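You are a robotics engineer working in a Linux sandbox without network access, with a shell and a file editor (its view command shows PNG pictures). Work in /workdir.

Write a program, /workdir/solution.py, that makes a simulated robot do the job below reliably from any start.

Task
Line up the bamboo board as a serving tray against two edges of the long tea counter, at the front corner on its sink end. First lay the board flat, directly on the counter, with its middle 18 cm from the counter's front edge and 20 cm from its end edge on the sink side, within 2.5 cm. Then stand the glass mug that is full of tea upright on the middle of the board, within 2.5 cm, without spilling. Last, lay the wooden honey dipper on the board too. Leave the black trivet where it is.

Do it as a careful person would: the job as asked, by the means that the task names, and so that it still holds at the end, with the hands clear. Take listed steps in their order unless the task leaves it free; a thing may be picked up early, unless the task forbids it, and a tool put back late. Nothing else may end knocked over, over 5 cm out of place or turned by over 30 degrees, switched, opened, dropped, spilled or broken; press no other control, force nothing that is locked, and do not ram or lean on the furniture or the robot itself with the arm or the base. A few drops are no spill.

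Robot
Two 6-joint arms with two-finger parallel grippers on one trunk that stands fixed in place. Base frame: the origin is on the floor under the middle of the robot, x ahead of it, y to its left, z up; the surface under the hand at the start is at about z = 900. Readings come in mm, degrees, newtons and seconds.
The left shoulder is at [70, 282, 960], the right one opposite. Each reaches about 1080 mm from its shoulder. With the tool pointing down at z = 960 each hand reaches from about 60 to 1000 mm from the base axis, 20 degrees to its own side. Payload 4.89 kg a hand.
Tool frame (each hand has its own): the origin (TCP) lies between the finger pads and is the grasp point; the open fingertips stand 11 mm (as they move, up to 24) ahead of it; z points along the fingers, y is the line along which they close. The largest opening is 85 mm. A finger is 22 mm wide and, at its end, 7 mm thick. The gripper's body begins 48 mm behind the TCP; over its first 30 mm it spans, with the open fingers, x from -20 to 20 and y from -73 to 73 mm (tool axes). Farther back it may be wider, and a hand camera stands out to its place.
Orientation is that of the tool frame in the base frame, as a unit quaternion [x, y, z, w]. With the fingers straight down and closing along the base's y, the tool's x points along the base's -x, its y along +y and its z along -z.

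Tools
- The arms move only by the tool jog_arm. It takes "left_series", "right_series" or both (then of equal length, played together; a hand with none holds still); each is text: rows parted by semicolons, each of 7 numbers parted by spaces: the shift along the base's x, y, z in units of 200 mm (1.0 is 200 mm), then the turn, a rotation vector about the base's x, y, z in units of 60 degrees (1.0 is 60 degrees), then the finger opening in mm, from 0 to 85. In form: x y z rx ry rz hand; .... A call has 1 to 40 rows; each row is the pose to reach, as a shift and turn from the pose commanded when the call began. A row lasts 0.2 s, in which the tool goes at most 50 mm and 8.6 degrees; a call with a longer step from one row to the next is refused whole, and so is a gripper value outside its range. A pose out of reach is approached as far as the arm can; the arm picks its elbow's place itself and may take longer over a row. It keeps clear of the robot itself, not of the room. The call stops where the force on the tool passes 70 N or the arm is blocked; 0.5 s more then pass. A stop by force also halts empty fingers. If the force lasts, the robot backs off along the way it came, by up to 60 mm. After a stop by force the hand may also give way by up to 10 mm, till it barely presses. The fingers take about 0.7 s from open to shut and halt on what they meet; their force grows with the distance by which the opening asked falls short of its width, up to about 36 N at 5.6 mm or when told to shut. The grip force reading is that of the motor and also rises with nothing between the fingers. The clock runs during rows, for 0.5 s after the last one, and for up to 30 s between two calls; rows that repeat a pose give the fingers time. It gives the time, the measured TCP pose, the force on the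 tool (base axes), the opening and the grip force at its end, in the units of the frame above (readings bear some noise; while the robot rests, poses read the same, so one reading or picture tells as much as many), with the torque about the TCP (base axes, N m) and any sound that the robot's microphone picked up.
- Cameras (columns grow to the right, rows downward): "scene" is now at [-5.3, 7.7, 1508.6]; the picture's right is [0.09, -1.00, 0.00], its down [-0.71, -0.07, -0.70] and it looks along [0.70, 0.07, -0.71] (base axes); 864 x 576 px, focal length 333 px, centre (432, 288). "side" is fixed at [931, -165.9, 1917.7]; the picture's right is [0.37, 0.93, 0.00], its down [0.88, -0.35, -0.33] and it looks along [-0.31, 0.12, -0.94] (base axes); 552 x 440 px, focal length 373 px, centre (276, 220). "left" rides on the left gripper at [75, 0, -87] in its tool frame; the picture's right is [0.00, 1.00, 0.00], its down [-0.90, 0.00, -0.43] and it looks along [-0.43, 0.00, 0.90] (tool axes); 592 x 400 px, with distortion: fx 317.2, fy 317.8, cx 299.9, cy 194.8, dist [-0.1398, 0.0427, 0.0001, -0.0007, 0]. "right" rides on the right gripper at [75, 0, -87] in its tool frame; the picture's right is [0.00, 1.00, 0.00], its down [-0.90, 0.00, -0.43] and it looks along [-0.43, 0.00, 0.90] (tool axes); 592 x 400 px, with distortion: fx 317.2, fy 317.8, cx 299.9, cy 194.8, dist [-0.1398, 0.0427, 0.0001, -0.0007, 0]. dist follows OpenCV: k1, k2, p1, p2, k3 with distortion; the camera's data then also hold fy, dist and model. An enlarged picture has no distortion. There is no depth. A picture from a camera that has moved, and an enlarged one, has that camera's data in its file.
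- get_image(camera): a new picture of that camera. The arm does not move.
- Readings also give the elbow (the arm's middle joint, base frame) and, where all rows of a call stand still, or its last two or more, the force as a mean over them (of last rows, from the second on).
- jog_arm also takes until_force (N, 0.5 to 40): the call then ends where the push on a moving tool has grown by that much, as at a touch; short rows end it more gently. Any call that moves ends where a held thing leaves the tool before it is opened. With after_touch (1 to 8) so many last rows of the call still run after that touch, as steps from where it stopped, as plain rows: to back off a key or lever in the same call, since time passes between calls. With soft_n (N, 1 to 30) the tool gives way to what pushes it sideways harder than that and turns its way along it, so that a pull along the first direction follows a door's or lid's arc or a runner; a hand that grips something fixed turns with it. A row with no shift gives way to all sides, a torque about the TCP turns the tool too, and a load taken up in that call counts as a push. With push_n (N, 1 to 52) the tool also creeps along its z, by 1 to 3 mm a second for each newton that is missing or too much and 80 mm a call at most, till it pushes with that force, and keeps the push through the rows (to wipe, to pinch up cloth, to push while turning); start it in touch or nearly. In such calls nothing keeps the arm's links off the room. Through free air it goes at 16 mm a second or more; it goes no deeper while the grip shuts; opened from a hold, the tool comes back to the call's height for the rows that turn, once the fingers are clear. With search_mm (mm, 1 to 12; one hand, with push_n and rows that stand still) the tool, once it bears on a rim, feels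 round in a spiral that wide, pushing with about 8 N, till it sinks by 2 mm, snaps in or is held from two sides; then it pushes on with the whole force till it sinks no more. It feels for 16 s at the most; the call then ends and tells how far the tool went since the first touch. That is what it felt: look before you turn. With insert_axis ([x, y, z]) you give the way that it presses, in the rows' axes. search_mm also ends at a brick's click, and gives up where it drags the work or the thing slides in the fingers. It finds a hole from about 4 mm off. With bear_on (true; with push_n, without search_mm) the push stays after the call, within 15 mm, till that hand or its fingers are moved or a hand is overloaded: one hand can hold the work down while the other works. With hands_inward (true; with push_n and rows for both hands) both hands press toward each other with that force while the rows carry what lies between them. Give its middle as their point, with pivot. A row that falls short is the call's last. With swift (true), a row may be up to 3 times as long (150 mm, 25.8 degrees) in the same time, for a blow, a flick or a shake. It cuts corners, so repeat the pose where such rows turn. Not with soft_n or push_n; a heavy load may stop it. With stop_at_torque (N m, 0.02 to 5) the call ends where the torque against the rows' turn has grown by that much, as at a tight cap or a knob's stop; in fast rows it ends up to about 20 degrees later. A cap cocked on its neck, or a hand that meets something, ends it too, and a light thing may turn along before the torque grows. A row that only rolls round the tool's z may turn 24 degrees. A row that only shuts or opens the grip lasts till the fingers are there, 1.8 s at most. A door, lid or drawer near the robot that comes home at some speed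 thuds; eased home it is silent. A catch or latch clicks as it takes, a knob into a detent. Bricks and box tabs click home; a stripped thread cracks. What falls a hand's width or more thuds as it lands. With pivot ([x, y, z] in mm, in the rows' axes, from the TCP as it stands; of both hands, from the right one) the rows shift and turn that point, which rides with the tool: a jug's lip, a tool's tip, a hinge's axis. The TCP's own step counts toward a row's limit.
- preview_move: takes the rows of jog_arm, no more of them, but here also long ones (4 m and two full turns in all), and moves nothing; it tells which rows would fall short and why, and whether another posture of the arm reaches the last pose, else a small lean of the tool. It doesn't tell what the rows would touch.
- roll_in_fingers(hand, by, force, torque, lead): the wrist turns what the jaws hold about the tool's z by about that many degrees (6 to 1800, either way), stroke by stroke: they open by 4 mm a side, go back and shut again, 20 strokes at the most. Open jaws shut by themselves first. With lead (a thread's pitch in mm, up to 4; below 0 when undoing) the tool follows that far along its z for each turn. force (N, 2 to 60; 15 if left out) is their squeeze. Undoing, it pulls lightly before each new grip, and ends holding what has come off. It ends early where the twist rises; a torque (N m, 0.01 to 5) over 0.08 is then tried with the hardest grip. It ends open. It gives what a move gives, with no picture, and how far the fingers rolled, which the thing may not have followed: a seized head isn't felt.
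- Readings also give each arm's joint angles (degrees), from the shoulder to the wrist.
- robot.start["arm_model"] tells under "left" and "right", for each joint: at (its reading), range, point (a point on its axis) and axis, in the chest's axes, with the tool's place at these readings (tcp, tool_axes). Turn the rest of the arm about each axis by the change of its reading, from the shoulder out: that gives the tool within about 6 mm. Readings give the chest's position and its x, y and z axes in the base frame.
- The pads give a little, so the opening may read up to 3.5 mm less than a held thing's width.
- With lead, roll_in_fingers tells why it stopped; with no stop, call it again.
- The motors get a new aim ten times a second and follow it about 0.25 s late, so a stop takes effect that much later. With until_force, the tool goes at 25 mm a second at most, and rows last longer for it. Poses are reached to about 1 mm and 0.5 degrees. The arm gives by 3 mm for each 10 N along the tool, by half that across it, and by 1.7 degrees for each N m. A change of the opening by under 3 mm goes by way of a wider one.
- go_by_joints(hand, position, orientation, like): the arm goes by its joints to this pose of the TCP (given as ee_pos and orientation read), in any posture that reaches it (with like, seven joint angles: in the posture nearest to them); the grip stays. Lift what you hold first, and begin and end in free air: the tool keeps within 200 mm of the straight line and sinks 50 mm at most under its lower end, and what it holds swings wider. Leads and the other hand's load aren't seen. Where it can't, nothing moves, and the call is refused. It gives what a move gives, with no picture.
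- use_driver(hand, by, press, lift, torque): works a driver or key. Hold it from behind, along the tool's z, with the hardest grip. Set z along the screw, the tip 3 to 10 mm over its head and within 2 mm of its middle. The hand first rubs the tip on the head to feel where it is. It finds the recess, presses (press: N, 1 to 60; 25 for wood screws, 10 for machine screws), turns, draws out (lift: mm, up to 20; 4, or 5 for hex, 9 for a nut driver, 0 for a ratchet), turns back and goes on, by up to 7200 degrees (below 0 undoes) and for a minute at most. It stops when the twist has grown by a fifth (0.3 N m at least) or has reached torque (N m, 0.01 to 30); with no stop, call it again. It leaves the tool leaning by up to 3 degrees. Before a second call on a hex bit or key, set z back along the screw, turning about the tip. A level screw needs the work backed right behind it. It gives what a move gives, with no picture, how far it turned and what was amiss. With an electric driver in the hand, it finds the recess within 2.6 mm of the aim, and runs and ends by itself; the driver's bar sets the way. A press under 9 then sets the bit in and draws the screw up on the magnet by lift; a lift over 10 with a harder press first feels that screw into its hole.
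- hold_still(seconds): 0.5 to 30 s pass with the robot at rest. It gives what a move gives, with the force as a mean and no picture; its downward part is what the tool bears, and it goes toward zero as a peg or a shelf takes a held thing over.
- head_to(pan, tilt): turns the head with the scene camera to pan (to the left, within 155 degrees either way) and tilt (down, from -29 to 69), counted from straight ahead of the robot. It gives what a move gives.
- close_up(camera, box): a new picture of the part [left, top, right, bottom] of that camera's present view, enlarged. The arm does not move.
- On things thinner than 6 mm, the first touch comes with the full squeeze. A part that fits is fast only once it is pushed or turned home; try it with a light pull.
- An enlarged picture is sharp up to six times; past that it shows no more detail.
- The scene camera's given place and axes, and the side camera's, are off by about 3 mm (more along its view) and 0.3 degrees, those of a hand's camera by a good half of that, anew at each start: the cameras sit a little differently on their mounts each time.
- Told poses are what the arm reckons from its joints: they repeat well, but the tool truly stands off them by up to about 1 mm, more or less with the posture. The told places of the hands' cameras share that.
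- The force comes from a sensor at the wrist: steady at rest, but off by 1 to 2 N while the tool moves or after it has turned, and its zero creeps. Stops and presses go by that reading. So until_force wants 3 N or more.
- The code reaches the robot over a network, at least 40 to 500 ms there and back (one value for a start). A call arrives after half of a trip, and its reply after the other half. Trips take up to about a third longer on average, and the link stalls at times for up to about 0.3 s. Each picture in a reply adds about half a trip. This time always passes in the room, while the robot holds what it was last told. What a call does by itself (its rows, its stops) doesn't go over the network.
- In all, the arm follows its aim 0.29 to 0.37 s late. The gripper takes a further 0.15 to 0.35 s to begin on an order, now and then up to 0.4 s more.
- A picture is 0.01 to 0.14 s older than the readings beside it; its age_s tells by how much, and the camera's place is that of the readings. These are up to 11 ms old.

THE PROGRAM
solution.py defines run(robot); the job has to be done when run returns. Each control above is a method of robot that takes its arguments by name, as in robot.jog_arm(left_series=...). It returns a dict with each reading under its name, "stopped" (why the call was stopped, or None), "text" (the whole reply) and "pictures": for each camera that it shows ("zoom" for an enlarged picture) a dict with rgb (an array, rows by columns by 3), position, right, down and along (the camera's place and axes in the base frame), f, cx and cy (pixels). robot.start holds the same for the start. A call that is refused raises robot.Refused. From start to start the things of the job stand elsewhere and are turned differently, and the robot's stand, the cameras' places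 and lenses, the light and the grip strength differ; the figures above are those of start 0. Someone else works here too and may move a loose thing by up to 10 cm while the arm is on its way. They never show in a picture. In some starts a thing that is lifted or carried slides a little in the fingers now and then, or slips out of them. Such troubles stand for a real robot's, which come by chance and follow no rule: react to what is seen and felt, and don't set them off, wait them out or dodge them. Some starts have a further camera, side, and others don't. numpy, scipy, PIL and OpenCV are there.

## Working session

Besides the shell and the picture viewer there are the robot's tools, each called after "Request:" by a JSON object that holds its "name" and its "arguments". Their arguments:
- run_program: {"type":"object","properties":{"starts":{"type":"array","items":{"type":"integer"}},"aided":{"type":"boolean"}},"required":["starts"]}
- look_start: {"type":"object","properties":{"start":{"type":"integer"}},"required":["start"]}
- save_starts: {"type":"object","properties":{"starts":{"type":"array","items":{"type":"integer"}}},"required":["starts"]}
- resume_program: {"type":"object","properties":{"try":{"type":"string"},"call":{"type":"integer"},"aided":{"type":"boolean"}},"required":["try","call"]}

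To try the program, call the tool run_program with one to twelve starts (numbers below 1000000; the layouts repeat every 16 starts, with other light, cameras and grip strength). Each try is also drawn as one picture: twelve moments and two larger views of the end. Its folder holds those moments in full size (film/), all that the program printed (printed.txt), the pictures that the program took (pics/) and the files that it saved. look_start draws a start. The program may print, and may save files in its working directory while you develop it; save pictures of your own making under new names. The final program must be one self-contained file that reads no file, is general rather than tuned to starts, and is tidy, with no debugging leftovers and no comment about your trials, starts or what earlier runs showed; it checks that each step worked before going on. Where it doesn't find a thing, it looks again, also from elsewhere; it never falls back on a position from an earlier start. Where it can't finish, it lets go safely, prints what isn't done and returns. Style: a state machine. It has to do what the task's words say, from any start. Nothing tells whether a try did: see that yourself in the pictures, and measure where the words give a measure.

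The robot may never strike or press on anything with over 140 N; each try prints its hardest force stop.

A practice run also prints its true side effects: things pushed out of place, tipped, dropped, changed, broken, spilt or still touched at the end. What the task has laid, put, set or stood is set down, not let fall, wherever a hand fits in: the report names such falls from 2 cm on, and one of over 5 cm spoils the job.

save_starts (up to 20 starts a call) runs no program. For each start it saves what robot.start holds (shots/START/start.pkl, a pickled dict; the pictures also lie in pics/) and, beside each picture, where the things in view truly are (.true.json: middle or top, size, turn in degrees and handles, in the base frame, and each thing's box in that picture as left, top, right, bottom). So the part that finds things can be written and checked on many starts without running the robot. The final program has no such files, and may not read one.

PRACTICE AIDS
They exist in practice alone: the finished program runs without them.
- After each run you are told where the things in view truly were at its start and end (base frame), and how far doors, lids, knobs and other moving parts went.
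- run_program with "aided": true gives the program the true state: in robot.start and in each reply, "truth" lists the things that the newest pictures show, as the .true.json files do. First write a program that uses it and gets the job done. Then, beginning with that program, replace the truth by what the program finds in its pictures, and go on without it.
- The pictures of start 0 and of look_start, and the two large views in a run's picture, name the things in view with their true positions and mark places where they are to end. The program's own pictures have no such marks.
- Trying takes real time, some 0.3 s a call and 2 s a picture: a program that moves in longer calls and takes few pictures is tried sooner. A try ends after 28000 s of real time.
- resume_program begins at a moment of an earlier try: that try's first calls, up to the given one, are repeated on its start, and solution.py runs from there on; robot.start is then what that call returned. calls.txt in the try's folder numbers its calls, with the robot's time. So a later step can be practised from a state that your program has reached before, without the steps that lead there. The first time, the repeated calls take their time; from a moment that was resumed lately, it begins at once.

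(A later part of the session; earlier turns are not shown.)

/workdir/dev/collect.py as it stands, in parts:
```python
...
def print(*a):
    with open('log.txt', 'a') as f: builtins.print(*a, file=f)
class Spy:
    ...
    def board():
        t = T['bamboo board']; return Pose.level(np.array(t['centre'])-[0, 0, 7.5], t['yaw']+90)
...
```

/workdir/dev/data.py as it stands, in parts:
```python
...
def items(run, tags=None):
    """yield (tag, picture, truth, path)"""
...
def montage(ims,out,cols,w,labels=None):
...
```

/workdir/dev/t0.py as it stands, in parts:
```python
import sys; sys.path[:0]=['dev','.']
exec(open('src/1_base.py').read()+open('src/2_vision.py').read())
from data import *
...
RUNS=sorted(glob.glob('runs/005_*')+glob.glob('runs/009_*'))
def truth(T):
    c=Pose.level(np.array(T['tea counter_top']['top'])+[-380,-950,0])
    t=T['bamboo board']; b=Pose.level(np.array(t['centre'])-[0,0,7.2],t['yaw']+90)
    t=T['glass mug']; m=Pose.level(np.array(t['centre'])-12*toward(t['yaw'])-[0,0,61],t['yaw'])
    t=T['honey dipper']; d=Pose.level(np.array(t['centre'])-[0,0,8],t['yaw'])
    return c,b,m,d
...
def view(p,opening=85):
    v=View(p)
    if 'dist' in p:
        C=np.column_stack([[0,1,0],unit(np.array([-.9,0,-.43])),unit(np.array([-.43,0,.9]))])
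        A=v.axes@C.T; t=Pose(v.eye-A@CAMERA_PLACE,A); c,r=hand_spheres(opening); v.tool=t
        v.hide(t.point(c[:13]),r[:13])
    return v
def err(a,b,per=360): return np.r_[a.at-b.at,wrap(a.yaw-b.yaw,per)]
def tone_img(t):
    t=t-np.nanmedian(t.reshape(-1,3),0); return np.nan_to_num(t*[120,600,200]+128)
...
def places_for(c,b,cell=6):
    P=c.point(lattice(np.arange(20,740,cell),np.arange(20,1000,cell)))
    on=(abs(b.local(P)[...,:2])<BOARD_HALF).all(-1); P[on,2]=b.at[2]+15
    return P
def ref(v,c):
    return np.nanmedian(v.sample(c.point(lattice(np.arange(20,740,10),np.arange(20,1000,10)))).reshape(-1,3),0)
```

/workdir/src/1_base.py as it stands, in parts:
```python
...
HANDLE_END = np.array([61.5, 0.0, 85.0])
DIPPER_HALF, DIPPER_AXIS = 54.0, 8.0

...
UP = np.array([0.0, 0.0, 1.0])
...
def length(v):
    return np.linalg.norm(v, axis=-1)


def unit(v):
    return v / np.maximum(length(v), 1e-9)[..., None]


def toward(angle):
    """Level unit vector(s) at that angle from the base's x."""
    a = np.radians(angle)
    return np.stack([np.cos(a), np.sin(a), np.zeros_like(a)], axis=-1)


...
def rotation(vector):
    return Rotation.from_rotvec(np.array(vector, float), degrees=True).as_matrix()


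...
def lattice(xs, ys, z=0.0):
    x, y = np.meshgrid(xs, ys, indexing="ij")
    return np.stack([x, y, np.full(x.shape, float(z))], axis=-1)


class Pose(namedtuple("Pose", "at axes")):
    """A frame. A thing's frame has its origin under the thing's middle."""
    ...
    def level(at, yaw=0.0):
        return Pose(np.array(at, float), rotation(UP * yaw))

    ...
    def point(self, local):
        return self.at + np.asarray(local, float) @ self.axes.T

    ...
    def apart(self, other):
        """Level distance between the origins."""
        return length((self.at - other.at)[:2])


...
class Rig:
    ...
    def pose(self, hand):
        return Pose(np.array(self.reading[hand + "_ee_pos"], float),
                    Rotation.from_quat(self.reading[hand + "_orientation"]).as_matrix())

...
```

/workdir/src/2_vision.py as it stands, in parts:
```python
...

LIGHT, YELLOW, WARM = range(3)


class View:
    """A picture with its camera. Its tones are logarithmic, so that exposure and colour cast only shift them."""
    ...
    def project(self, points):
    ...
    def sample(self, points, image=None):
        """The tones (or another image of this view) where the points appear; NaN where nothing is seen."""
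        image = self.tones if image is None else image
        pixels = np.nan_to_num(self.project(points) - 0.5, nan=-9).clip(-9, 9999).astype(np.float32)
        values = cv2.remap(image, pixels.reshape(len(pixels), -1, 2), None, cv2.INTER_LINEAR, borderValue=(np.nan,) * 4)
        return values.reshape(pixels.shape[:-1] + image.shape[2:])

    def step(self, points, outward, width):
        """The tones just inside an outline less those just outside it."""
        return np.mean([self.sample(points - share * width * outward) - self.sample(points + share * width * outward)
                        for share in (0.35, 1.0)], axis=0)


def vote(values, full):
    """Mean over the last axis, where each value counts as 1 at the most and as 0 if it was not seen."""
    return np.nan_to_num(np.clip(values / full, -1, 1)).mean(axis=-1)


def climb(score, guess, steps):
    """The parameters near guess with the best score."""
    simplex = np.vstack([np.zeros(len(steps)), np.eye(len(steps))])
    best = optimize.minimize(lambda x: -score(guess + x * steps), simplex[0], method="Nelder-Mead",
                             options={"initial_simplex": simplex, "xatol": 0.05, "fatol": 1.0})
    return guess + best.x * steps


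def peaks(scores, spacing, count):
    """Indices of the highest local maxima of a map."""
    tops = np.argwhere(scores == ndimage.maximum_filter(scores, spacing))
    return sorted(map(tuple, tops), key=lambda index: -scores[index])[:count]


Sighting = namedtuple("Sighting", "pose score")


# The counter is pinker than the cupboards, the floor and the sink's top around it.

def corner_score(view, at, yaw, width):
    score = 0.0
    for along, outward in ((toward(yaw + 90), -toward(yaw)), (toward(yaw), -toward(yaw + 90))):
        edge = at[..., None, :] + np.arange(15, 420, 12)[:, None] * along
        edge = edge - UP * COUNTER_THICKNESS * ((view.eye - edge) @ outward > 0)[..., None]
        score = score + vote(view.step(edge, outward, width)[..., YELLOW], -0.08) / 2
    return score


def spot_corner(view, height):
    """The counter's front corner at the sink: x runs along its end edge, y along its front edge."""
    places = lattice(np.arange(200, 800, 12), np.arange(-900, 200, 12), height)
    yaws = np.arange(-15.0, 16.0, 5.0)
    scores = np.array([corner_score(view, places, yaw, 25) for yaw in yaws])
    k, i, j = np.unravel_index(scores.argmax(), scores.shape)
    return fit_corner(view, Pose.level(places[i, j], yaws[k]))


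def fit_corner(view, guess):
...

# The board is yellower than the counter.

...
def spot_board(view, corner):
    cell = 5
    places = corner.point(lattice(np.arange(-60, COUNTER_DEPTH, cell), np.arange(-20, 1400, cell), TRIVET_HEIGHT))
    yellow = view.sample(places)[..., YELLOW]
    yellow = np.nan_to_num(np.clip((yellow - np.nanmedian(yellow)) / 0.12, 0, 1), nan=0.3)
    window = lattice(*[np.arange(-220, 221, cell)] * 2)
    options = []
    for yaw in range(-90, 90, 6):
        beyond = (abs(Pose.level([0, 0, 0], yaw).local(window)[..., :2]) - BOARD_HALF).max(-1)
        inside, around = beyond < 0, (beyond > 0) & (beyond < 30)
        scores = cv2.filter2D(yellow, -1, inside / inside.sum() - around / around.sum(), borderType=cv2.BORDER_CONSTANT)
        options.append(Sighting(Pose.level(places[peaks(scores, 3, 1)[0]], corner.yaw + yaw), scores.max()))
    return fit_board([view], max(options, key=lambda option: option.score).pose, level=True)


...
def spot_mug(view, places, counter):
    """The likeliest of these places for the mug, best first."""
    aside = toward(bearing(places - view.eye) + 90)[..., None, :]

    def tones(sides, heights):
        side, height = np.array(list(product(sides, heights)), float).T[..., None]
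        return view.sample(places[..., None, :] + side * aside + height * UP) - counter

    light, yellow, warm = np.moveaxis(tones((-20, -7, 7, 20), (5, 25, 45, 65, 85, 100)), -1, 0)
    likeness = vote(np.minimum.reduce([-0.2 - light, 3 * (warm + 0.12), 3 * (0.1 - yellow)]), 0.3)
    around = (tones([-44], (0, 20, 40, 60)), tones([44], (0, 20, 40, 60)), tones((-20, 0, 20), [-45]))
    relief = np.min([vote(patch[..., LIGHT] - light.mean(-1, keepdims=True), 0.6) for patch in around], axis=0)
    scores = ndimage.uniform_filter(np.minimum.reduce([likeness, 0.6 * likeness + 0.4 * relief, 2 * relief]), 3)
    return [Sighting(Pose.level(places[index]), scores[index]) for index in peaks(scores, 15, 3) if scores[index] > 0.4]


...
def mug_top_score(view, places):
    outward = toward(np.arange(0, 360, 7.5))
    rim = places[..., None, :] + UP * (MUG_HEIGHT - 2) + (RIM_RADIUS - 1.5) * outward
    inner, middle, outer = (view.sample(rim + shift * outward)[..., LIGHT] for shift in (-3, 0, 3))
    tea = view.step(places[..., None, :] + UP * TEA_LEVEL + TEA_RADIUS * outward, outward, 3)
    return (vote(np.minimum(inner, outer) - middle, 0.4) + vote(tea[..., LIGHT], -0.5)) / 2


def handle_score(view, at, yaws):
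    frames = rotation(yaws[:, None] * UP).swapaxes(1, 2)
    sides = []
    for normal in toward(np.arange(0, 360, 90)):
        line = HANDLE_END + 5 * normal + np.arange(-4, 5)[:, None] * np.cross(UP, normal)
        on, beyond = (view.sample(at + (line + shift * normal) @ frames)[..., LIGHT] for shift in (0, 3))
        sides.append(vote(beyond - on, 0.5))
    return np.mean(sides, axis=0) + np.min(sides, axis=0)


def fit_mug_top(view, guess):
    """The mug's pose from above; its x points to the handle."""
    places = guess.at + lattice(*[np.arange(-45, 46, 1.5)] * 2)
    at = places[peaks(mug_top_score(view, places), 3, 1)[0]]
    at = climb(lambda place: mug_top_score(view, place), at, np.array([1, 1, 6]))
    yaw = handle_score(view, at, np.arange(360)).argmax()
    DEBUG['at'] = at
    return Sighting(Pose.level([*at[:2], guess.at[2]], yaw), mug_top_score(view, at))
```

```bash
cd /workdir && python3 - <<'EOF'
s=open('src/2_vision.py').read()
s=s.replace("3 * (warm + 0.12)","2 * (warm + 0.06)")
a=s.index("def handle_score"); b=s.index("def fit_mug_top")
s=s[:a]+'''def handle_score(view, at, yaws):
    frames = rotation(yaws[:, None] * UP).swapaxes(1, 2)
    outward = toward(np.arange(0, 360, 10))
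    square = HANDLE_END + 5 * outward / np.linalg.norm(outward, 5, axis=1, keepdims=True)
    on, beyond = (view.sample(at + (square + shift * outward) @ frames)[..., LIGHT] for shift in (0, 3.5))
    steps = np.sort(np.nan_to_num(beyond - on))
    return (vote(steps, 0.5) + vote(steps[:, :8], 0.5)) / 2


'''+s[b:]
s+='''
# The dipper has an orange head on a pale stem.

def dipper_score(view, heads, yaws):
    """How much it looks like a dipper whose head lies on each of the places and points along each of the yaws."""
    def tones(along, aside):
        along, aside = np.array(list(product(along, aside)), float).T[..., None]
        return view.sample(middles + along * axis + aside * across).reshape(*middles.shape[:-2], -1, 3)

    middles, axis = (v[..., None, :] for v in np.broadcast_arrays(heads + UP * HEAD_RADIUS, toward(yaws) + 0.07 * UP))
    across = unit(np.cross(middles - view.eye, axis))
    head = tones((-7, 0, 7), (-4, 0, 4)).mean(-2, keepdims=True)
    around = [tones((-8, 8), [side]) for side in (-19, 19)] + [tones([33], (-6, 6))]
    knob = np.mean([vote((head - patch) @ [0, 1, 0.5], 0.5) for patch in around], axis=0)
    stem, *beside = (tones(np.arange(-84, -27, 7), [side]) for side in (0, -9, 9))
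    stick = np.minimum(*[(stem - patch) @ [1, 2, 0] for patch in beside])
    return knob, vote(stick, 0.4)

'''
open('src/2_vision.py','w').write(s)
s=open('src/1_base.py').read()
s=s.replace("DIPPER_HALF, DIPPER_AXIS = 54.0, 8.0","DIPPER_HALF, STEM_RADIUS = 54.0, 5.0\nHEAD_PLACE, HEAD_RADIUS = 36.0, 11.0")
open('src/1_base.py','w').write(s)
EOF
python3 dev/t2.py 2>&1 | tail -20 | cut -c1-105
cat > dev/t3.py <<'EOF'
exec(open('dev/t0.py').read())
ims=[]
for r in RUNS:
    for tag,p,T,_ in items(r,['zone2','zone3','diptop','dippre','endtop']):
        v=View(p); c,b,m,d=truth(T); P=d.point(lattice(np.arange(75,-75,-1.),np.arange(-30,30,1.),8))
        ims.append((tag,np.hstack([v.sample(P,v.camera['rgb'].astype('f4')),tone_img(v.sample(P))])))
ims.sort(key=lambda i:i[0]); print(Counter(i[0] for i in ims))
montage([i[1] for i in ims],'pics/a.png',16,120)
EOF
python3 dev/t3.py 2>&1 | tail -20
```

```text
16 [-8. -7.] 0.88 0.74 [-10.  -7.] 0.94 0.74 | [-0.  1.  0.] 3 0.83 h0.50/0.01 | [12.4 -2.2] 0.76
17 [18. -4.] 0.91 0.73 [12. -5.] 0.90 0.74 | [-2. -1.  0.] 1 0.82 h0.69/0.02 | [ 6.4 -1.6] 0.72
18 [  5. -12.] 0.82 0.70 [  8. -11.] 0.82 0.70 | [-1.  3.  0.] 1 0.84 h0.87/0.03 | [15.1  2.9] 0.57
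19 [ 8. -8.] 0.83 0.54 [ 8. -8.] 0.84 0.54 | [2. 0. 0.] 3 0.83 h0.80/0.02 | [12.7 -2.3] 0.69
20 [232. 430.] 0.77 0.77 [ 2. -6.] 0.93 0.78 | [-2. -2.  0.] 2 0.85 h0.98/0.01 | [15.4 -2.9] 0.75 | tl -7
21 [26. -8.] 0.94 0.43 [18. -5.] 0.96 0.49 | [-0.  2.  0.] 1 0.81 h0.74/0.03 | [ 6.3 -1.5] 0.78 | tl -5.1
22 [15.  0.] 0.91 0.59 [ 9. -1.] 0.94 0.59 | [2. 2. 1.] 0 0.81 h0.88/0.01 | [15.1 -1.6] 0.61 | tl 6.0 tru
23 [12. -1.] 0.88 0.44 [8. 0.] 0.94 0.50 | [5. 1. 1.] 2 0.85 h0.90/0.01 | [11.  1.] 0.66 | tl 3.6 true 3 
24 [-2.  0.] 0.93 0.58 [-4. -1.] 0.95 0.58 | [ 3.  0. -0.] 2 0.85 h0.85/0.01 | [-1.7 -0.6] 0.81 | tl -3.8
25 [-0. -2.] 0.91 0.53 [-4.  0.] 0.94 0.54 | [ 0. -1.  0.] 0 0.83 h0.75/0.07 | [18.4 -0.8] 0.75 | tl 0.3 
26 [ 1. -0.] 0.79 0.55 [-4. -2.] 0.94 0.54 | [2. 1. 1.] 0 0.86 h0.85/0.06 | [16.6 -0.8] 0.64 | tl -0.9 tr
27 [-10.   2.] 0.88 0.49 [-4.  0.] 0.95 0.51 | [ 0. -0. -1.] -4 0.80 h0.96/0.27 | [11.7 -2. ] 0.79 | tl 8
28 [ 7. -3.] 0.87 0.45 [ 2. -1.] 0.92 0.45 | [ 2. -1.  0.] 2 0.83 h0.53/0.29 | [ 6.3 -0.5] 0.71 | tl -4.1
29 [11. -2.] 0.83 0.48 [ 2. -0.] 0.93 0.49 | [ 1. -0.  0.] -3 0.82 h0.96/0.17 | [13.9 -2.8] 0.68 | tl 6.8
30 [-1.  4.] 0.73 [2. 6.] 0.92 0.47 | [-1.  2.  0.] 3 0.84 h0.96/0.02 | [19.6 -5.2] 0.72 | tl -2.0 true 2
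31 [11. -3.] 0.90 0.55 [ 2. -1.] 0.94 0.56 | [-0.  2. -1.] 4 0.85 h0.93/0.31 | [ 9.2 -3. ] 0.74 | tl -3.8
0.09801077842712402
Counter({'dippre': 16, 'diptop': 16, 'endtop': 16, 'zone2': 16, 'zone3': 16})
```

View /workdir/pics/a.png

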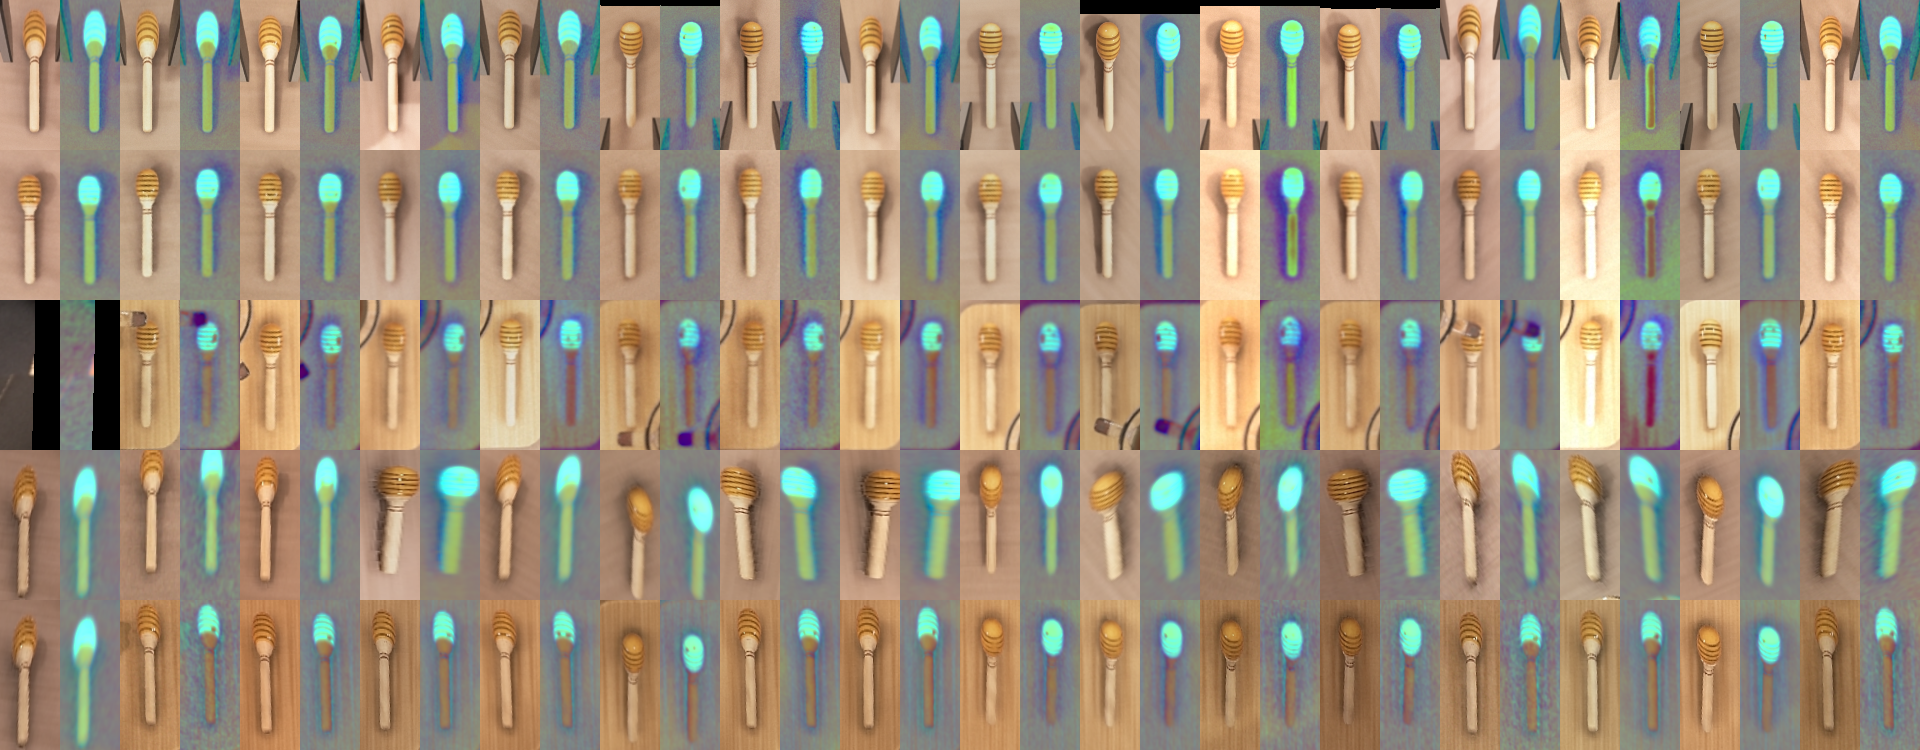

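```bash
cd /workdir && python3 - <<'EOF'
s=open('src/2_vision.py').read()
s=s[:s.index("# The dipper has an orange")]
s+='''# The dipper has an orange head. Its stem is lighter than the counter and cooler than the board.

ORANGE = np.array([0.0, 1.0, 0.7])
PALE = np.array([[1.0, 2.0, 0.0], [1.0, 0.0, -1.5]])


def spot_dipper(view, places):
    """The likeliest of these places for the dipper, best first."""
    heads = places[..., None, :] + UP * HEAD_RADIUS
    ring = toward(np.arange(0, 360, 30)) @ view.axes.T
    steps = view.sample(heads + 5 * ring[::2]).mean(-2, keepdims=True) - view.sample(heads + 21 * ring)
    scores = vote(np.sort(steps @ ORANGE)[..., 1:5], 1.0)
    options = [fit_dipper(view, places[index]) for index in peaks(scores, 7, 6) if scores[index] > 0.08]
    return sorted((option for option in options if option.score > 0.0), key=lambda option: -option.score)


def dipper_score(view, head, yaw, width):
    middle, axis = head + UP * HEAD_RADIUS, toward(yaw) + UP * DIPPER_SLOPE
    sight = unit(middle - view.eye)
    across = unit(np.cross(sight, axis))
    along = np.cross(across, sight)
    outward = toward(np.arange(0, 360, 15))[:, :2]
    radii = np.array([np.hypot(HEAD_HALF * (axis @ along), HEAD_RADIUS * (axis @ sight)), HEAD_RADIUS])
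    knob = view.step(middle + (outward * radii) @ [along, across], outward @ [along, across], width) @ ORANGE
    stem = middle + np.linspace(3 - DIPPER_HALF - HEAD_PLACE, -HEAD_HALF - 12, 16)[:, None] * axis
    flanks = [view.step(stem + side * STEM_RADIUS * across, side * across, width) for side in (1, -1)]
    stick = (flanks @ PALE.T).min(axis=0).max(axis=-1)
    return np.sqrt(max(vote(knob, 0.6), 0) * max(vote(stick, 0.4), 0))


def fit_dipper(view, head):
    """The dipper's pose, given roughly where its head lies; its x points to the head."""
    def score(p):
        return dipper_score(view, head + [p[0], p[1], 0], p[2], width)

    best = np.array([0, 0, max(range(0, 360, 4), key=lambda yaw: dipper_score(view, head, yaw, 8))])
    for width in (8, 4):
        best = climb(score, best, np.full(3, width / 2))
    return Sighting(Pose.level(head + [best[0], best[1], 0] - HEAD_PLACE * toward(best[2]), best[2]), score(best))

'''
open('src/2_vision.py','w').write(s)
s=open('src/1_base.py').read()
s=s.replace("HEAD_PLACE, HEAD_RADIUS = 36.0, 11.0","HEAD_PLACE, HEAD_HALF, HEAD_RADIUS = 38.0, 16.0, 11.0\nDIPPER_SLOPE = 0.07")
open('src/1_base.py','w').write(s)
EOF
sed -i 's/P=c.point(lattice(np.arange(20,740,cell)/P=c.point(lattice(np.arange(20,690,cell)/' dev/t0.py
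cat > dev/t4.py <<'EOF'
exec(open('dev/t0.py').read())
np.set_printoptions(precision=1)
for r in RUNS:
    out=[r[-2:]]
    for tag,p,T,_ in items(r,['zone0','zone2','zone3','diptop','dippre','endtop']):
        v=view(p,30 if tag=='dippre' else 85); c,b,m,d=truth(T); t=time.time()
        P=places_for(c,b,4) if 'zone' in tag else d.at+lattice(*[np.arange(-160,160,4)]*2)
        o=spot_dipper(v,P); t1=time.time()
        out+=['|',*(['%d,%d,%d'%tuple(err(o[0].pose,d)[[0,1,3]].round())] if o else []),*['%.2f'%s.score for s in o[:2]]]
    print(*out)
print(t1-t)
EOF
python3 dev/t4.py 2>&1 | tail -20;python3 dev/t2.py 2>&1 | tail -20 | cut -c1-50 | head -5
```

```text
16 | -10,-6,0 0.83 0.56 | -10,-6,0 0.83 0.61 | -4,0,-1 0.92 0.27 | 1,3,1 0.71 0.45 | 96,-120,42 0.02 | -9,-6,0 0.83 0.48
17 | 17,1,1 0.84 0.67 | 18,1,1 0.83 0.58 | 3,-3,0 0.93 | 237,49,176 0.78 0.59 | 1,-3,1 0.73 | 11,-1,0 0.68 0.62
18 | 6,-5,-1 0.82 0.56 | 6,-5,0 0.82 0.58 | -1,0,0 0.91 0.13 | -1,0,0 0.83 0.16 | -1,0,0 0.72 | 6,-6,0 0.64 0.62
19 | 4,-6,-1 0.87 0.56 | 4,-6,-1 0.87 0.59 | 0,0,0 0.94 0.52 | 1,-1,0 0.86 0.19 | 0,3,1 0.72 | 13,-6,-1 0.63 0.59
20 | 3,-8,1 0.83 0.47 | 3,-8,1 0.83 0.52 | -1,-3,0 0.92 0.12 | 4,-3,0 0.86 0.06 | 3,1,-1 0.74 0.04 | 490,282,157 0.52 0.37
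21 | 20,1,0 0.98 0.68 | 19,1,0 0.97 0.70 | -3,0,0 0.86 0.11 | -1,0,0 0.95 | -3,1,-1 0.67 | 13,-2,0 0.81 0.67
22 | 8,2,-1 0.93 0.53 | 8,3,-1 0.93 0.51 | 0,3,0 0.88 0.17 | -1,1,0 0.97 0.14 | 1,3,0 0.73 | 7,-1,0 0.68 0.54
23 | 10,-1,1 0.94 0.65 | 10,-1,0 0.95 0.66 | 2,0,0 0.89 | 1,2,0 0.82 0.15 | 1,1,0 0.71 | 8,-2,0 0.68 0.63
24 | -5,-1,0 0.99 0.58 | -5,-1,0 0.99 0.57 | 1,0,0 0.86 0.11 | 0,0,0 0.93 0.10 | 1,0,0 0.68 | -4,-1,0 0.86 0.58
25 | 0,-1,-1 0.93 0.58 | 0,-1,-1 0.95 0.58 | 1,4,1 0.94 0.08 | 1,1,0 0.99 | 0,4,0 0.65 | -1,0,1 0.87 0.58
26 | 134,554,-23 0.09 0.08 | 130,556,-9 0.09 0.09 | -4,-1,0 0.88 0.14 | -3,0,1 0.98 0.06 | -5,0,0 0.68 0.09 | 417,680,-56 0.10 0.09
27 | -2,3,1 0.96 0.43 | -3,3,1 0.97 0.46 | -1,1,0 0.87 | 1,-1,0 0.98 0.05 | -2,0,0 0.66 | 530,444,32 0.53 0.41
28 | 7,3,0 0.85 0.52 | 6,3,-1 0.85 0.53 | 2,0,0 0.96 0.30 | 132,100,143 0.68 0.67 | -14,1,-1 0.43 | 2,1,0 0.67 0.54
29 | 7,2,-2 0.85 0.45 | 7,2,-1 0.85 0.49 | 1,0,0 0.88 0.20 | 1,1,-1 0.78 0.03 | 2,0,0 0.66 0.13 | 4,1,1 0.66 0.47
30 | 5,4,1 1.00 0.44 | 5,5,1 1.00 0.45 | -3,1,0 0.94 0.12 | 0,-1,0 0.98 0.18 | -3,-1,0 0.73 0.19 | 4,3,1 0.87 0.44
31 | 158,400,-173 0.13 0.13 | 157,398,175 0.12 0.12 | -1,1,0 0.93 0.17 | -1,1,0 0.83 0.07 | -1,2,0 0.78 | 432,685,122 0.12 0.12
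0.9977669715881348
16 [-8. -7.] 0.88 0.46 [-10.  -7.] 0.94 0.49 | [-0
17 [18. -4.] 0.91 0.48 [12. -5.] 0.90 0.48 | [-2. 
18 [  5. -12.] 0.82 0.48 [  8. -11.] 0.82 0.49 | [
19 [ 8. -8.] 0.83 0.48 [ 8. -8.] 0.84 0.48 | [2. 0
20 [ 4. -8.] 0.77 0.75 [ 2. -6.] 0.93 0.77 | [-2. 
```

```bash
cd /workdir && cat > dev/t3.py <<'EOF'
exec(open('dev/t0.py').read())
ims=[]
for r,tg in (('26','zone2'),('21','zone3'),('17','dippre'),('28','dippre'),('20','zone1'),('19','diptop')):
    for tag,p,T,_ in items([x for x in RUNS if x.endswith(r)][0],[tg]):
        v=view(p,30 if tag=='dippre' else 85); c,b,m,d=truth(T)
        P=places_for(c,b,4) if 'zone' in tag else d.at+lattice(*[np.arange(-160,160,4)]*2); im=p['rgb'].copy()
        for s in (spot_dipper(v,P) if r!='20' else spot_mug(v,places_for(c,b),ref(v,c))):
            a,e=v.project(s.pose.point([[38,0,11],[-54,0,5]])).astype(int); cv2.line(im,a,e,(0,0,255),1); cv2.putText(im,'%.2f'%s.score,a,0,.6,(0,0,255),2)
        ims.append(im)
montage(ims,'pics/a.png',3,600)
EOF
python3 dev/t3.py 2>&1 | tail -20
```

```text
(no output)
```

View /workdir/pics/a.png

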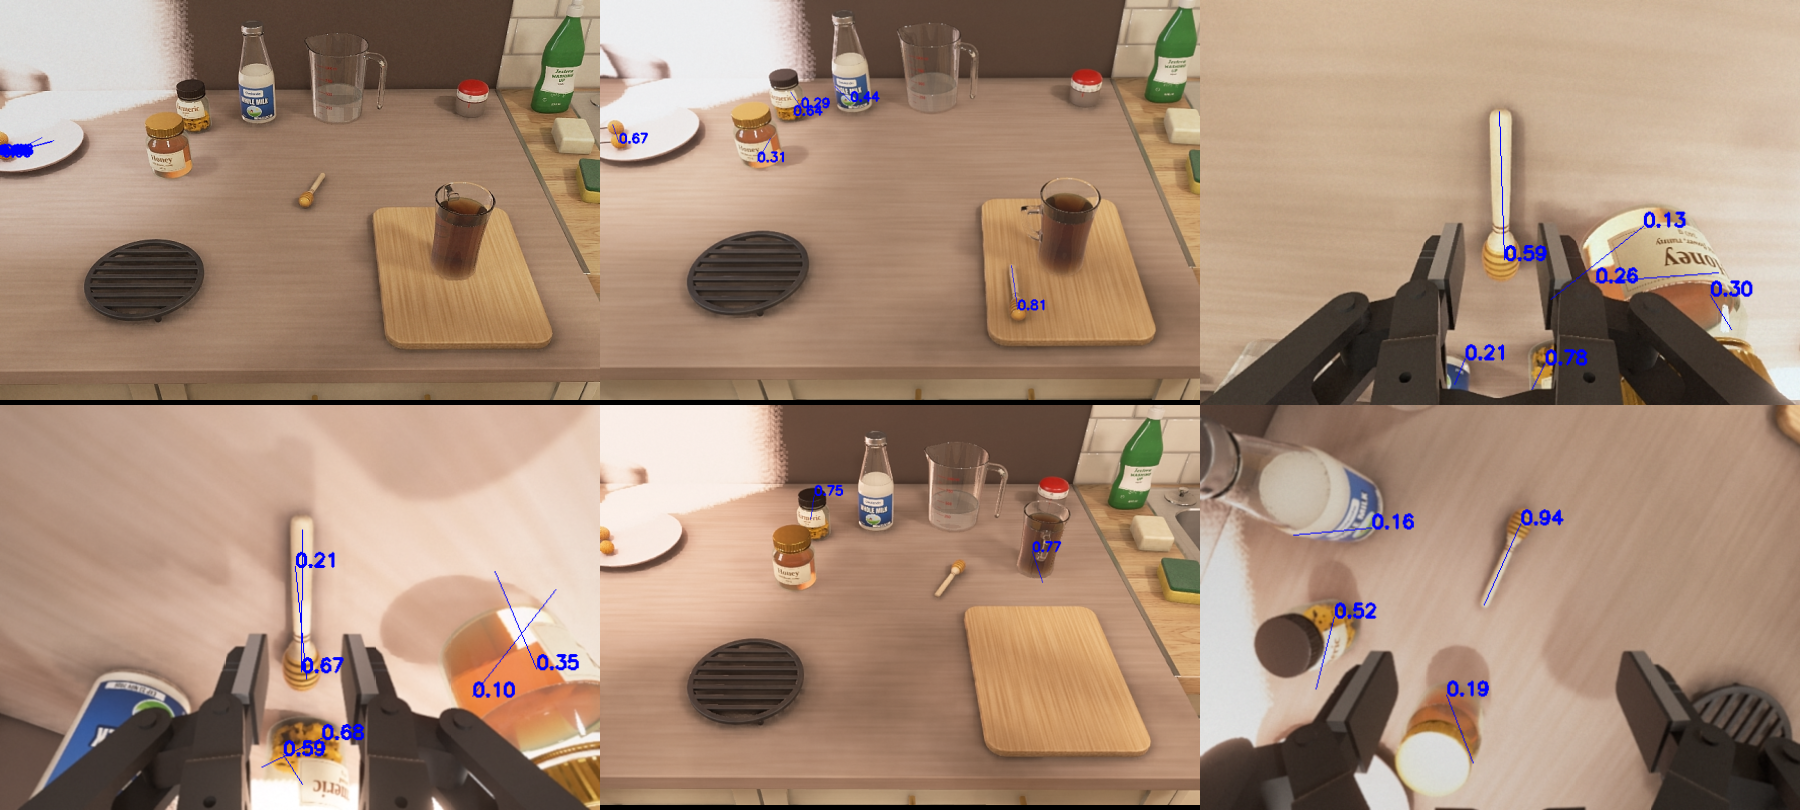

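```bash
cd /workdir && python3 - <<'EOF'
s=open('src/2_vision.py').read()
a=s.index("def peaks"); b=s.index("Sighting = ")
s=s[:a]+'''def summit(scores):
    return np.unravel_index(scores.argmax(), scores.shape)


def peaks(places, scores, spacing, count):
    """The best-scoring places that lie at least spacing apart."""
    found = []
    for _ in range(count):
        best = summit(scores)
        found.append(Sighting(Pose.level(places[best]), scores[best]))
        scores = np.where(length(places - places[best]) < spacing, -np.inf, scores)
    return found


'''+s[b:]
s=s.replace('''Sighting = namedtuple("Sighting", "pose score")


''','').replace("LIGHT, YELLOW, WARM = range(3)\n",'LIGHT, YELLOW, WARM = range(3)\n\nSighting = namedtuple("Sighting", "pose score")\n')
s=s.replace("places[peaks(scores, 3, 1)[0]]","places[summit(scores)]").replace("places[peaks(mug_top_score(view, places), 3, 1)[0]]","places[summit(mug_top_score(view, places))]")
s=s.replace("[Sighting(Pose.level(places[index]), scores[index]) for index in peaks(scores, 15, 3) if scores[index] > 0.4]","[peak for peak in peaks(places, scores, 80, 3) if peak.score > 0.4]")
s=s.replace("[fit_dipper(view, places[index]) for index in peaks(scores, 7, 6) if scores[index] > 0.08]","[fit_dipper(view, peak.pose.at) for peak in peaks(places, scores, 30, 8) if peak.score > 0.08]")
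s=s.replace("""    return np.sqrt(max(vote(knob, 0.6), 0) * max(vote(stick, 0.4), 0))
""","""    return np.sqrt(max(vote(knob, 0.6), 0) * max(vote(stick, 0.4), 0))


def evenness(tones):
    \"\"\"The share of these tones that have much the same colour.\"\"\"
    colours = tones.reshape(-1, 3)[:, YELLOW:] * [2, 1]
    colours = colours[~np.isnan(colours).any(axis=1)]
    return np.mean(length(colours - np.median(colours, axis=0)) < 0.16) if len(colours) else 0.0
""")
s=s.replace("""    return Sighting(Pose.level(head + [best[0], best[1], 0] - HEAD_PLACE * toward(best[2]), best[2]), score(best))
""","""    dipper = Pose.level(head + [best[0], best[1], 0] - HEAD_PLACE * toward(best[2]), best[2])
    stem = view.sample(dipper.point(lattice(np.arange(-50, 10, 3), [0], STEM_RADIUS + 2)))
    ground = view.sample(dipper.point(lattice(np.arange(-60, 61, 5), [-32, -24, 24, 32])))
    return Sighting(dipper, score(best) * evenness(stem) * np.sqrt(evenness(ground)))
""")
a=s.index("def spot_corner"); b=s.index("# The board is yellower")
s=s[:a]+'''def fit_corner(view, guess, reach, cell, turns):
    """The counter's front corner at the sink: x runs along its end edge, y along its front edge."""
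    places = guess.at + lattice(*[np.arange(-reach, reach + 1, cell)] * 2)
    scores = np.array([corner_score(view, places, guess.yaw + turn, 2 * cell + 2) for turn in turns])
    turn, *place = summit(scores)
    return Sighting(Pose.level(places[tuple(place)], guess.yaw + turns[turn]), scores.max())


def spot_corner(view, around):
    rough = fit_corner(view, Pose.level(around), 520, 16, np.arange(-15, 16, 5))
    return fit_corner(view, rough.pose, 32, 4, np.arange(-4, 4.1, 0.25))


'''+s[b:]
open('src/2_vision.py','w').write(s)
EOF
python3 dev/t4.py 2>&1 | tail -20
cat > dev/t1.py <<'EOF'
exec(open('dev/t0.py').read())
np.set_printoptions(precision=1)
for r in RUNS:
    D={tag:(view(p),T) for tag,p,T,_ in items(r,['whole','corner','zone0','zone2'])}
    c,b,m,d=truth(D['whole'][1]); t=time.time()
    s=spot_corner(D['whole'][0],[650,-350,900]); t1=time.time(); f=fit_corner(D['corner'][0],s.pose,36,1.5,[0]); t2=time.time()
    sb=spot_board(D['zone0'][0],f.pose); t3=time.time(); s2=spot_board(D['zone2'][0],f.pose)
    print(r[-2:],err(s.pose,c)[[0,1,3]],'%.2f'%s.score,err(f.pose,c)[[0,1,3]],'%.2f |'%f.score,err(sb.pose,b),'%.2f'%sb.score,err(s2.pose,truth(D['zone2'][1])[1]),'%.2f'%s2.score)
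print(np.diff([t,t1,t2,t3]))
EOF
python3 dev/t1.py 2>&1 | tail -20
```

```text
16 | -10,-6,0 0.83 0.31 | -10,-6,0 0.83 0.40 | -4,0,-1 0.92 0.14 | 1,3,1 0.71 0.28 | 96,-120,42 0.02 | -9,-6,0 0.83 0.25
17 | 17,1,1 0.84 0.30 | 18,1,1 0.83 0.29 | 3,-3,0 0.93 | 0,-2,2 0.59 0.17 | 1,-3,1 0.71 | 11,-1,0 0.68 0.28
18 | 6,-5,-1 0.82 0.25 | 6,-5,0 0.82 0.23 | -1,0,0 0.91 0.08 | -1,0,0 0.83 0.13 | -1,0,0 0.68 | 6,-6,0 0.64 0.25
19 | 4,-6,-1 0.81 0.18 | 4,-6,-1 0.81 0.19 | 0,0,0 0.94 0.44 | 1,-1,0 0.86 0.11 | 0,3,1 0.68 | 13,-6,-1 0.60 0.19
20 | 3,-8,1 0.83 0.17 | 3,-8,1 0.83 0.23 | -1,-3,0 0.92 0.09 | 4,-3,0 0.86 0.05 | 3,1,-1 0.69 0.04 | 5,-5,-1 0.67 0.21
21 | 20,1,0 0.98 0.40 | 19,1,0 0.97 0.45 | -3,0,0 0.86 0.08 | -1,0,0 0.90 | -3,1,-1 0.63 | 13,-2,0 0.81 0.43
22 | 8,2,-1 0.88 0.32 | 8,3,-1 0.88 0.31 | 0,3,0 0.88 0.14 | -1,1,0 0.93 0.02 | 1,3,0 0.68 | 7,-1,0 0.68 0.32
23 | 10,-1,1 0.88 0.35 | 10,-1,0 0.89 0.39 | 2,0,0 0.89 | 1,2,0 0.82 0.08 | 1,1,0 0.67 | 8,-2,0 0.68 0.31
24 | -5,-1,0 0.99 0.30 | -5,-1,0 0.99 0.29 | 1,0,0 0.86 0.10 | 0,0,0 0.88 0.08 | 1,0,0 0.64 | -4,-1,0 0.86 0.29
25 | 0,-1,-1 0.89 0.27 | 0,-1,-1 0.91 0.21 | 1,4,1 0.94 0.07 | 1,1,0 0.99 | 0,4,0 0.56 | -1,0,1 0.87 0.29
26 | -3,-1,-1 0.99 0.31 | -3,0,-1 0.99 0.31 | -4,-1,0 0.73 0.06 | -3,0,1 0.93 0.06 | -5,0,0 0.60 0.07 | -1,0,1 0.74 0.20
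27 | -2,3,1 0.89 0.19 | -3,3,1 0.90 0.19 | -1,1,0 0.87 | 1,-1,0 0.98 0.05 | -2,0,0 0.61 | -3,2,2 0.85 0.22
28 | 7,3,0 0.85 0.25 | 6,3,-1 0.85 0.24 | 2,0,0 0.96 0.20 | 6,4,-1 0.67 0.16 | -14,1,-1 0.35 | 2,1,0 0.67 0.24
29 | 7,2,-2 0.83 0.16 | 7,2,-1 0.83 0.12 | 1,0,0 0.87 0.15 | 1,1,-1 0.78 0.03 | 2,0,0 0.57 0.05 | 4,1,1 0.66 0.10
30 | 5,4,1 1.00 0.22 | 5,5,1 1.00 0.14 | -3,1,0 0.94 0.07 | 0,-1,0 0.93 0.11 | -3,-1,0 0.71 0.09 | 4,3,1 0.87 0.14
31 | 8,-4,0 0.74 0.28 | 7,-5,1 0.87 0.24 | -1,1,0 0.93 0.08 | -1,1,0 0.83 0.06 | -1,2,0 0.76 | 6,-3,0 0.70 0.28
2.094291925430298
16 [-4. -2.  0.] 0.98 [ 0.5 -0.5  0. ] 0.44 | [-1.  -2.4 -6.1 -0. ] 0.94 [-0.6 -6.6 -6.7 -0.4] 0.78
17 [ 6.  -2.  -0.5] 0.98 [ 0.  -2.  -0.5] 0.39 | [ 4.1  1.3  6.1 -0.2] 0.92 [6.2 0.1 3.6 0.1] 0.79
18 [-2. -6. -1.] 0.99 [-2.  0. -1.] 0.39 | [ 0.3 -4.1  2.3 -0.1] 0.95 [-0.3 -6.3  1.9 -0.4] 0.77
19 [  6.  -10.    0.2] 0.98 [ 1.5 -2.5  0.2] 0.42 | [ 3.  -4.4 -2.   0. ] 0.95 [ 3.8 -6.7  0.8 -0. ] 0.82
20 [ 6. -4.  0.] 0.98 [1.5 0.5 0. ] 0.43 | [ 8.6 -5.6 -5.5 -0.3] 0.92 [10.3 -8.  -7.1 -0.2] 0.77
21 [12.  -8.  -0.2] 0.97 [ 0.   1.  -0.2] 0.41 | [ 3.4 -0.7  9.6 -0. ] 0.91 [ 5.9 -1.3  8.7  0.1] 0.75
22 [ 2.  2. -1.] 0.99 [-4.  2. -1.] 0.36 | [ 6.4  1.6 -1.  -0.1] 0.95 [ 6.2 -0.4  0.7  0.1] 0.82
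23 [ 4.  -4.  -0.5] 0.99 [-3.5  0.5 -0.5] 0.45 | [ 1.3 -0.6  3.3  0.1] 0.91 [ 2.9 -2.2  3.7  0. ] 0.75
24 [ 0. -2.  0.] 1.00 [-1.5 -0.5  0. ] 0.36 | [-0.2 -0.7 -6.3  0.3] 0.94 [ 2.2 -3.  -3.6  0.4] 0.80
25 [ 0.   2.  -0.5] 0.99 [ 1.5  0.5 -0.5] 0.45 | [ 1.  -0.7 -0.9 -0.2] 0.93 [ 3.1 -2.3 -2.9 -0.2] 0.78
26 [ 2. -2.  0.] 0.98 [-1. -2.  0.] 0.50 | [ 6.7  1.5 -8.8 -0.1] 0.92 [ 5.7 -2.6 -5.9  0.1] 0.75
27 [-4.   2.  -0.5] 0.98 [-1.   0.5 -0.5] 0.36 | [-2.2  2.1 -0.8  0.2] 0.96 [-1.1 -0.  -2.1  0.1] 0.78
28 [ 0.   2.  -0.5] 0.96 [ 0.   0.5 -0.5] 0.48 | [1.2 2.2 0.  0. ] 0.87 [ 2.4  0.4 -1.2 -0.3] 0.79
29 [ 0.   2.  -0.5] 0.99 [ 3.   3.5 -0.5] 0.45 | [ 0.3  1.4  3.9 -0.1] 0.93 [ 4.5 -0.2 -1.6 -0.4] 0.76
30 [ 4.   4.  -0.2] 0.97 [-0.5 -2.  -0.2] 0.48 | [2.5 4.  0.4 0.1] 0.90 [ 6.8  1.3 -1.2 -0. ] 0.79
31 [ 6.  -6.   0.2] 0.96 [-1.5 -4.5  0.2] 0.56 | [ 2.8 -1.5 -0.3 -0.2] 0.90 [ 2.9 -4.8  0.5 -0.4] 0.74
[0.9 0.  0.2]
```

```bash
cd /workdir && sed -i 's/\[..., YELLOW\], -0.08) \/ 2/[..., YELLOW], -0.14) \/ 2/' src/2_vision.py && python3 dev/t1.py 2>&1 | tail -17 | cut -c1-52 | paste - - && cat > dev/t5.py <<'EOF'
exec(open('dev/t0.py').read())
def clutter(view, bare):
    """Mask of the pixels that do not look like the counter, which most of the bare places show."""
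    tones = cv2.GaussianBlur(view.tones, (0, 0), 1.5)
    samples = view.sample(bare, tones).reshape(-1, 3)
    samples = samples[~np.isnan(samples).any(axis=1)]
    usual = samples
    for _ in range(4):
        middle, weights = np.median(usual, axis=0), np.linalg.inv(np.cov(usual.T) + np.diag([0.1, 0.008, 0.015]) ** 2)
        oddness = lambda t: np.sqrt((((t - middle) @ weights) * (t - middle)).sum(-1))
        usual = samples[oddness(samples) < np.percentile(oddness(samples), 75)]
    light = tones[..., LIGHT]
    rough = abs(view.tones[..., LIGHT] - cv2.GaussianBlur(light, (0, 0), 2))
    return oddness(tones), cv2.GaussianBlur(rough,(0,0),1.5)
ims=[]
for r,tg in (('16','zone1'),('16','diptop'),('26','diptop'),('28','diptop'),('28','dipside'),('29','mugtop'),('27','zone2'),('24','mugtop')):
    for tag,p,T,_ in items([x for x in RUNS if x.endswith(r)][0],[tg]):
        v=view(p); c,b,m,d=truth(T); P=places_for(c,b,10); P=P[P[...,2]==900]
        o,g=clutter(v,P); o=np.nan_to_num(o); g=np.nan_to_num(g)
        ims+=[p['rgb'],np.dstack([(o>4)*255,o*25,(g>.02)*255])]
montage(ims,'pics/a.png',4,450)
EOF
python3 dev/t5.py 2>&1 | tail -20
```

```text
16 [-4. -2.  0.] 0.63 [ 0.5 -0.5  0. ] 0.26 | [-1.  	17 [ 6.  -2.  -0.5] 0.65 [ 0.  -2.  -0.5] 0.23 | [ 4
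18 [-2.  -6.  -0.8] 0.65 [-2.   0.  -0.8] 0.27 | [ 0	19 [  6.  -10.    0.2] 0.62 [ 1.5 -2.5  0.2] 0.25 | 
20 [ 6.   0.  -0.2] 0.61 [ 1.5 -1.5 -0.2] 0.26 | [ 8	21 [12.  -4.  -0.5] 0.59 [-1.5  0.5 -0.5] 0.25 | [ 3
22 [ 6. -2.  0.] 0.65 [0. 1. 0.] 0.20 | [ 6.1  0.7 -	23 [ 8.  -4.   0.2] 0.65 [-1.   0.5  0.2] 0.26 | [ 1
24 [ 0. -2.  0.] 0.67 [ 0.  -0.5  0. ] 0.22 | [ 0.  	25 [ 0.   2.  -0.5] 0.62 [ 1.5  0.5 -0.5] 0.26 | [ 1
26 [ 2. -2.  0.] 0.63 [ 0.5 -3.5  0. ] 0.30 | [ 3.5 	27 [-4.   2.  -0.5] 0.65 [-1.   0.5 -0.5] 0.21 | [-2
28 [ 0.   2.  -0.2] 0.62 [ 0.  -1.  -0.2] 0.28 | [ 1	29 [ 4.   2.  -0.2] 0.63 [ 4.   2.  -0.2] 0.26 | [ 0
30 [ 4.   4.  -0.2] 0.61 [-0.5 -2.  -0.2] 0.28 | [2.	31 [ 6.  -6.   0.2] 0.60 [-1.5 -6.   0.2] 0.33 | [ 2
[0.7 0.  0.2]	
```

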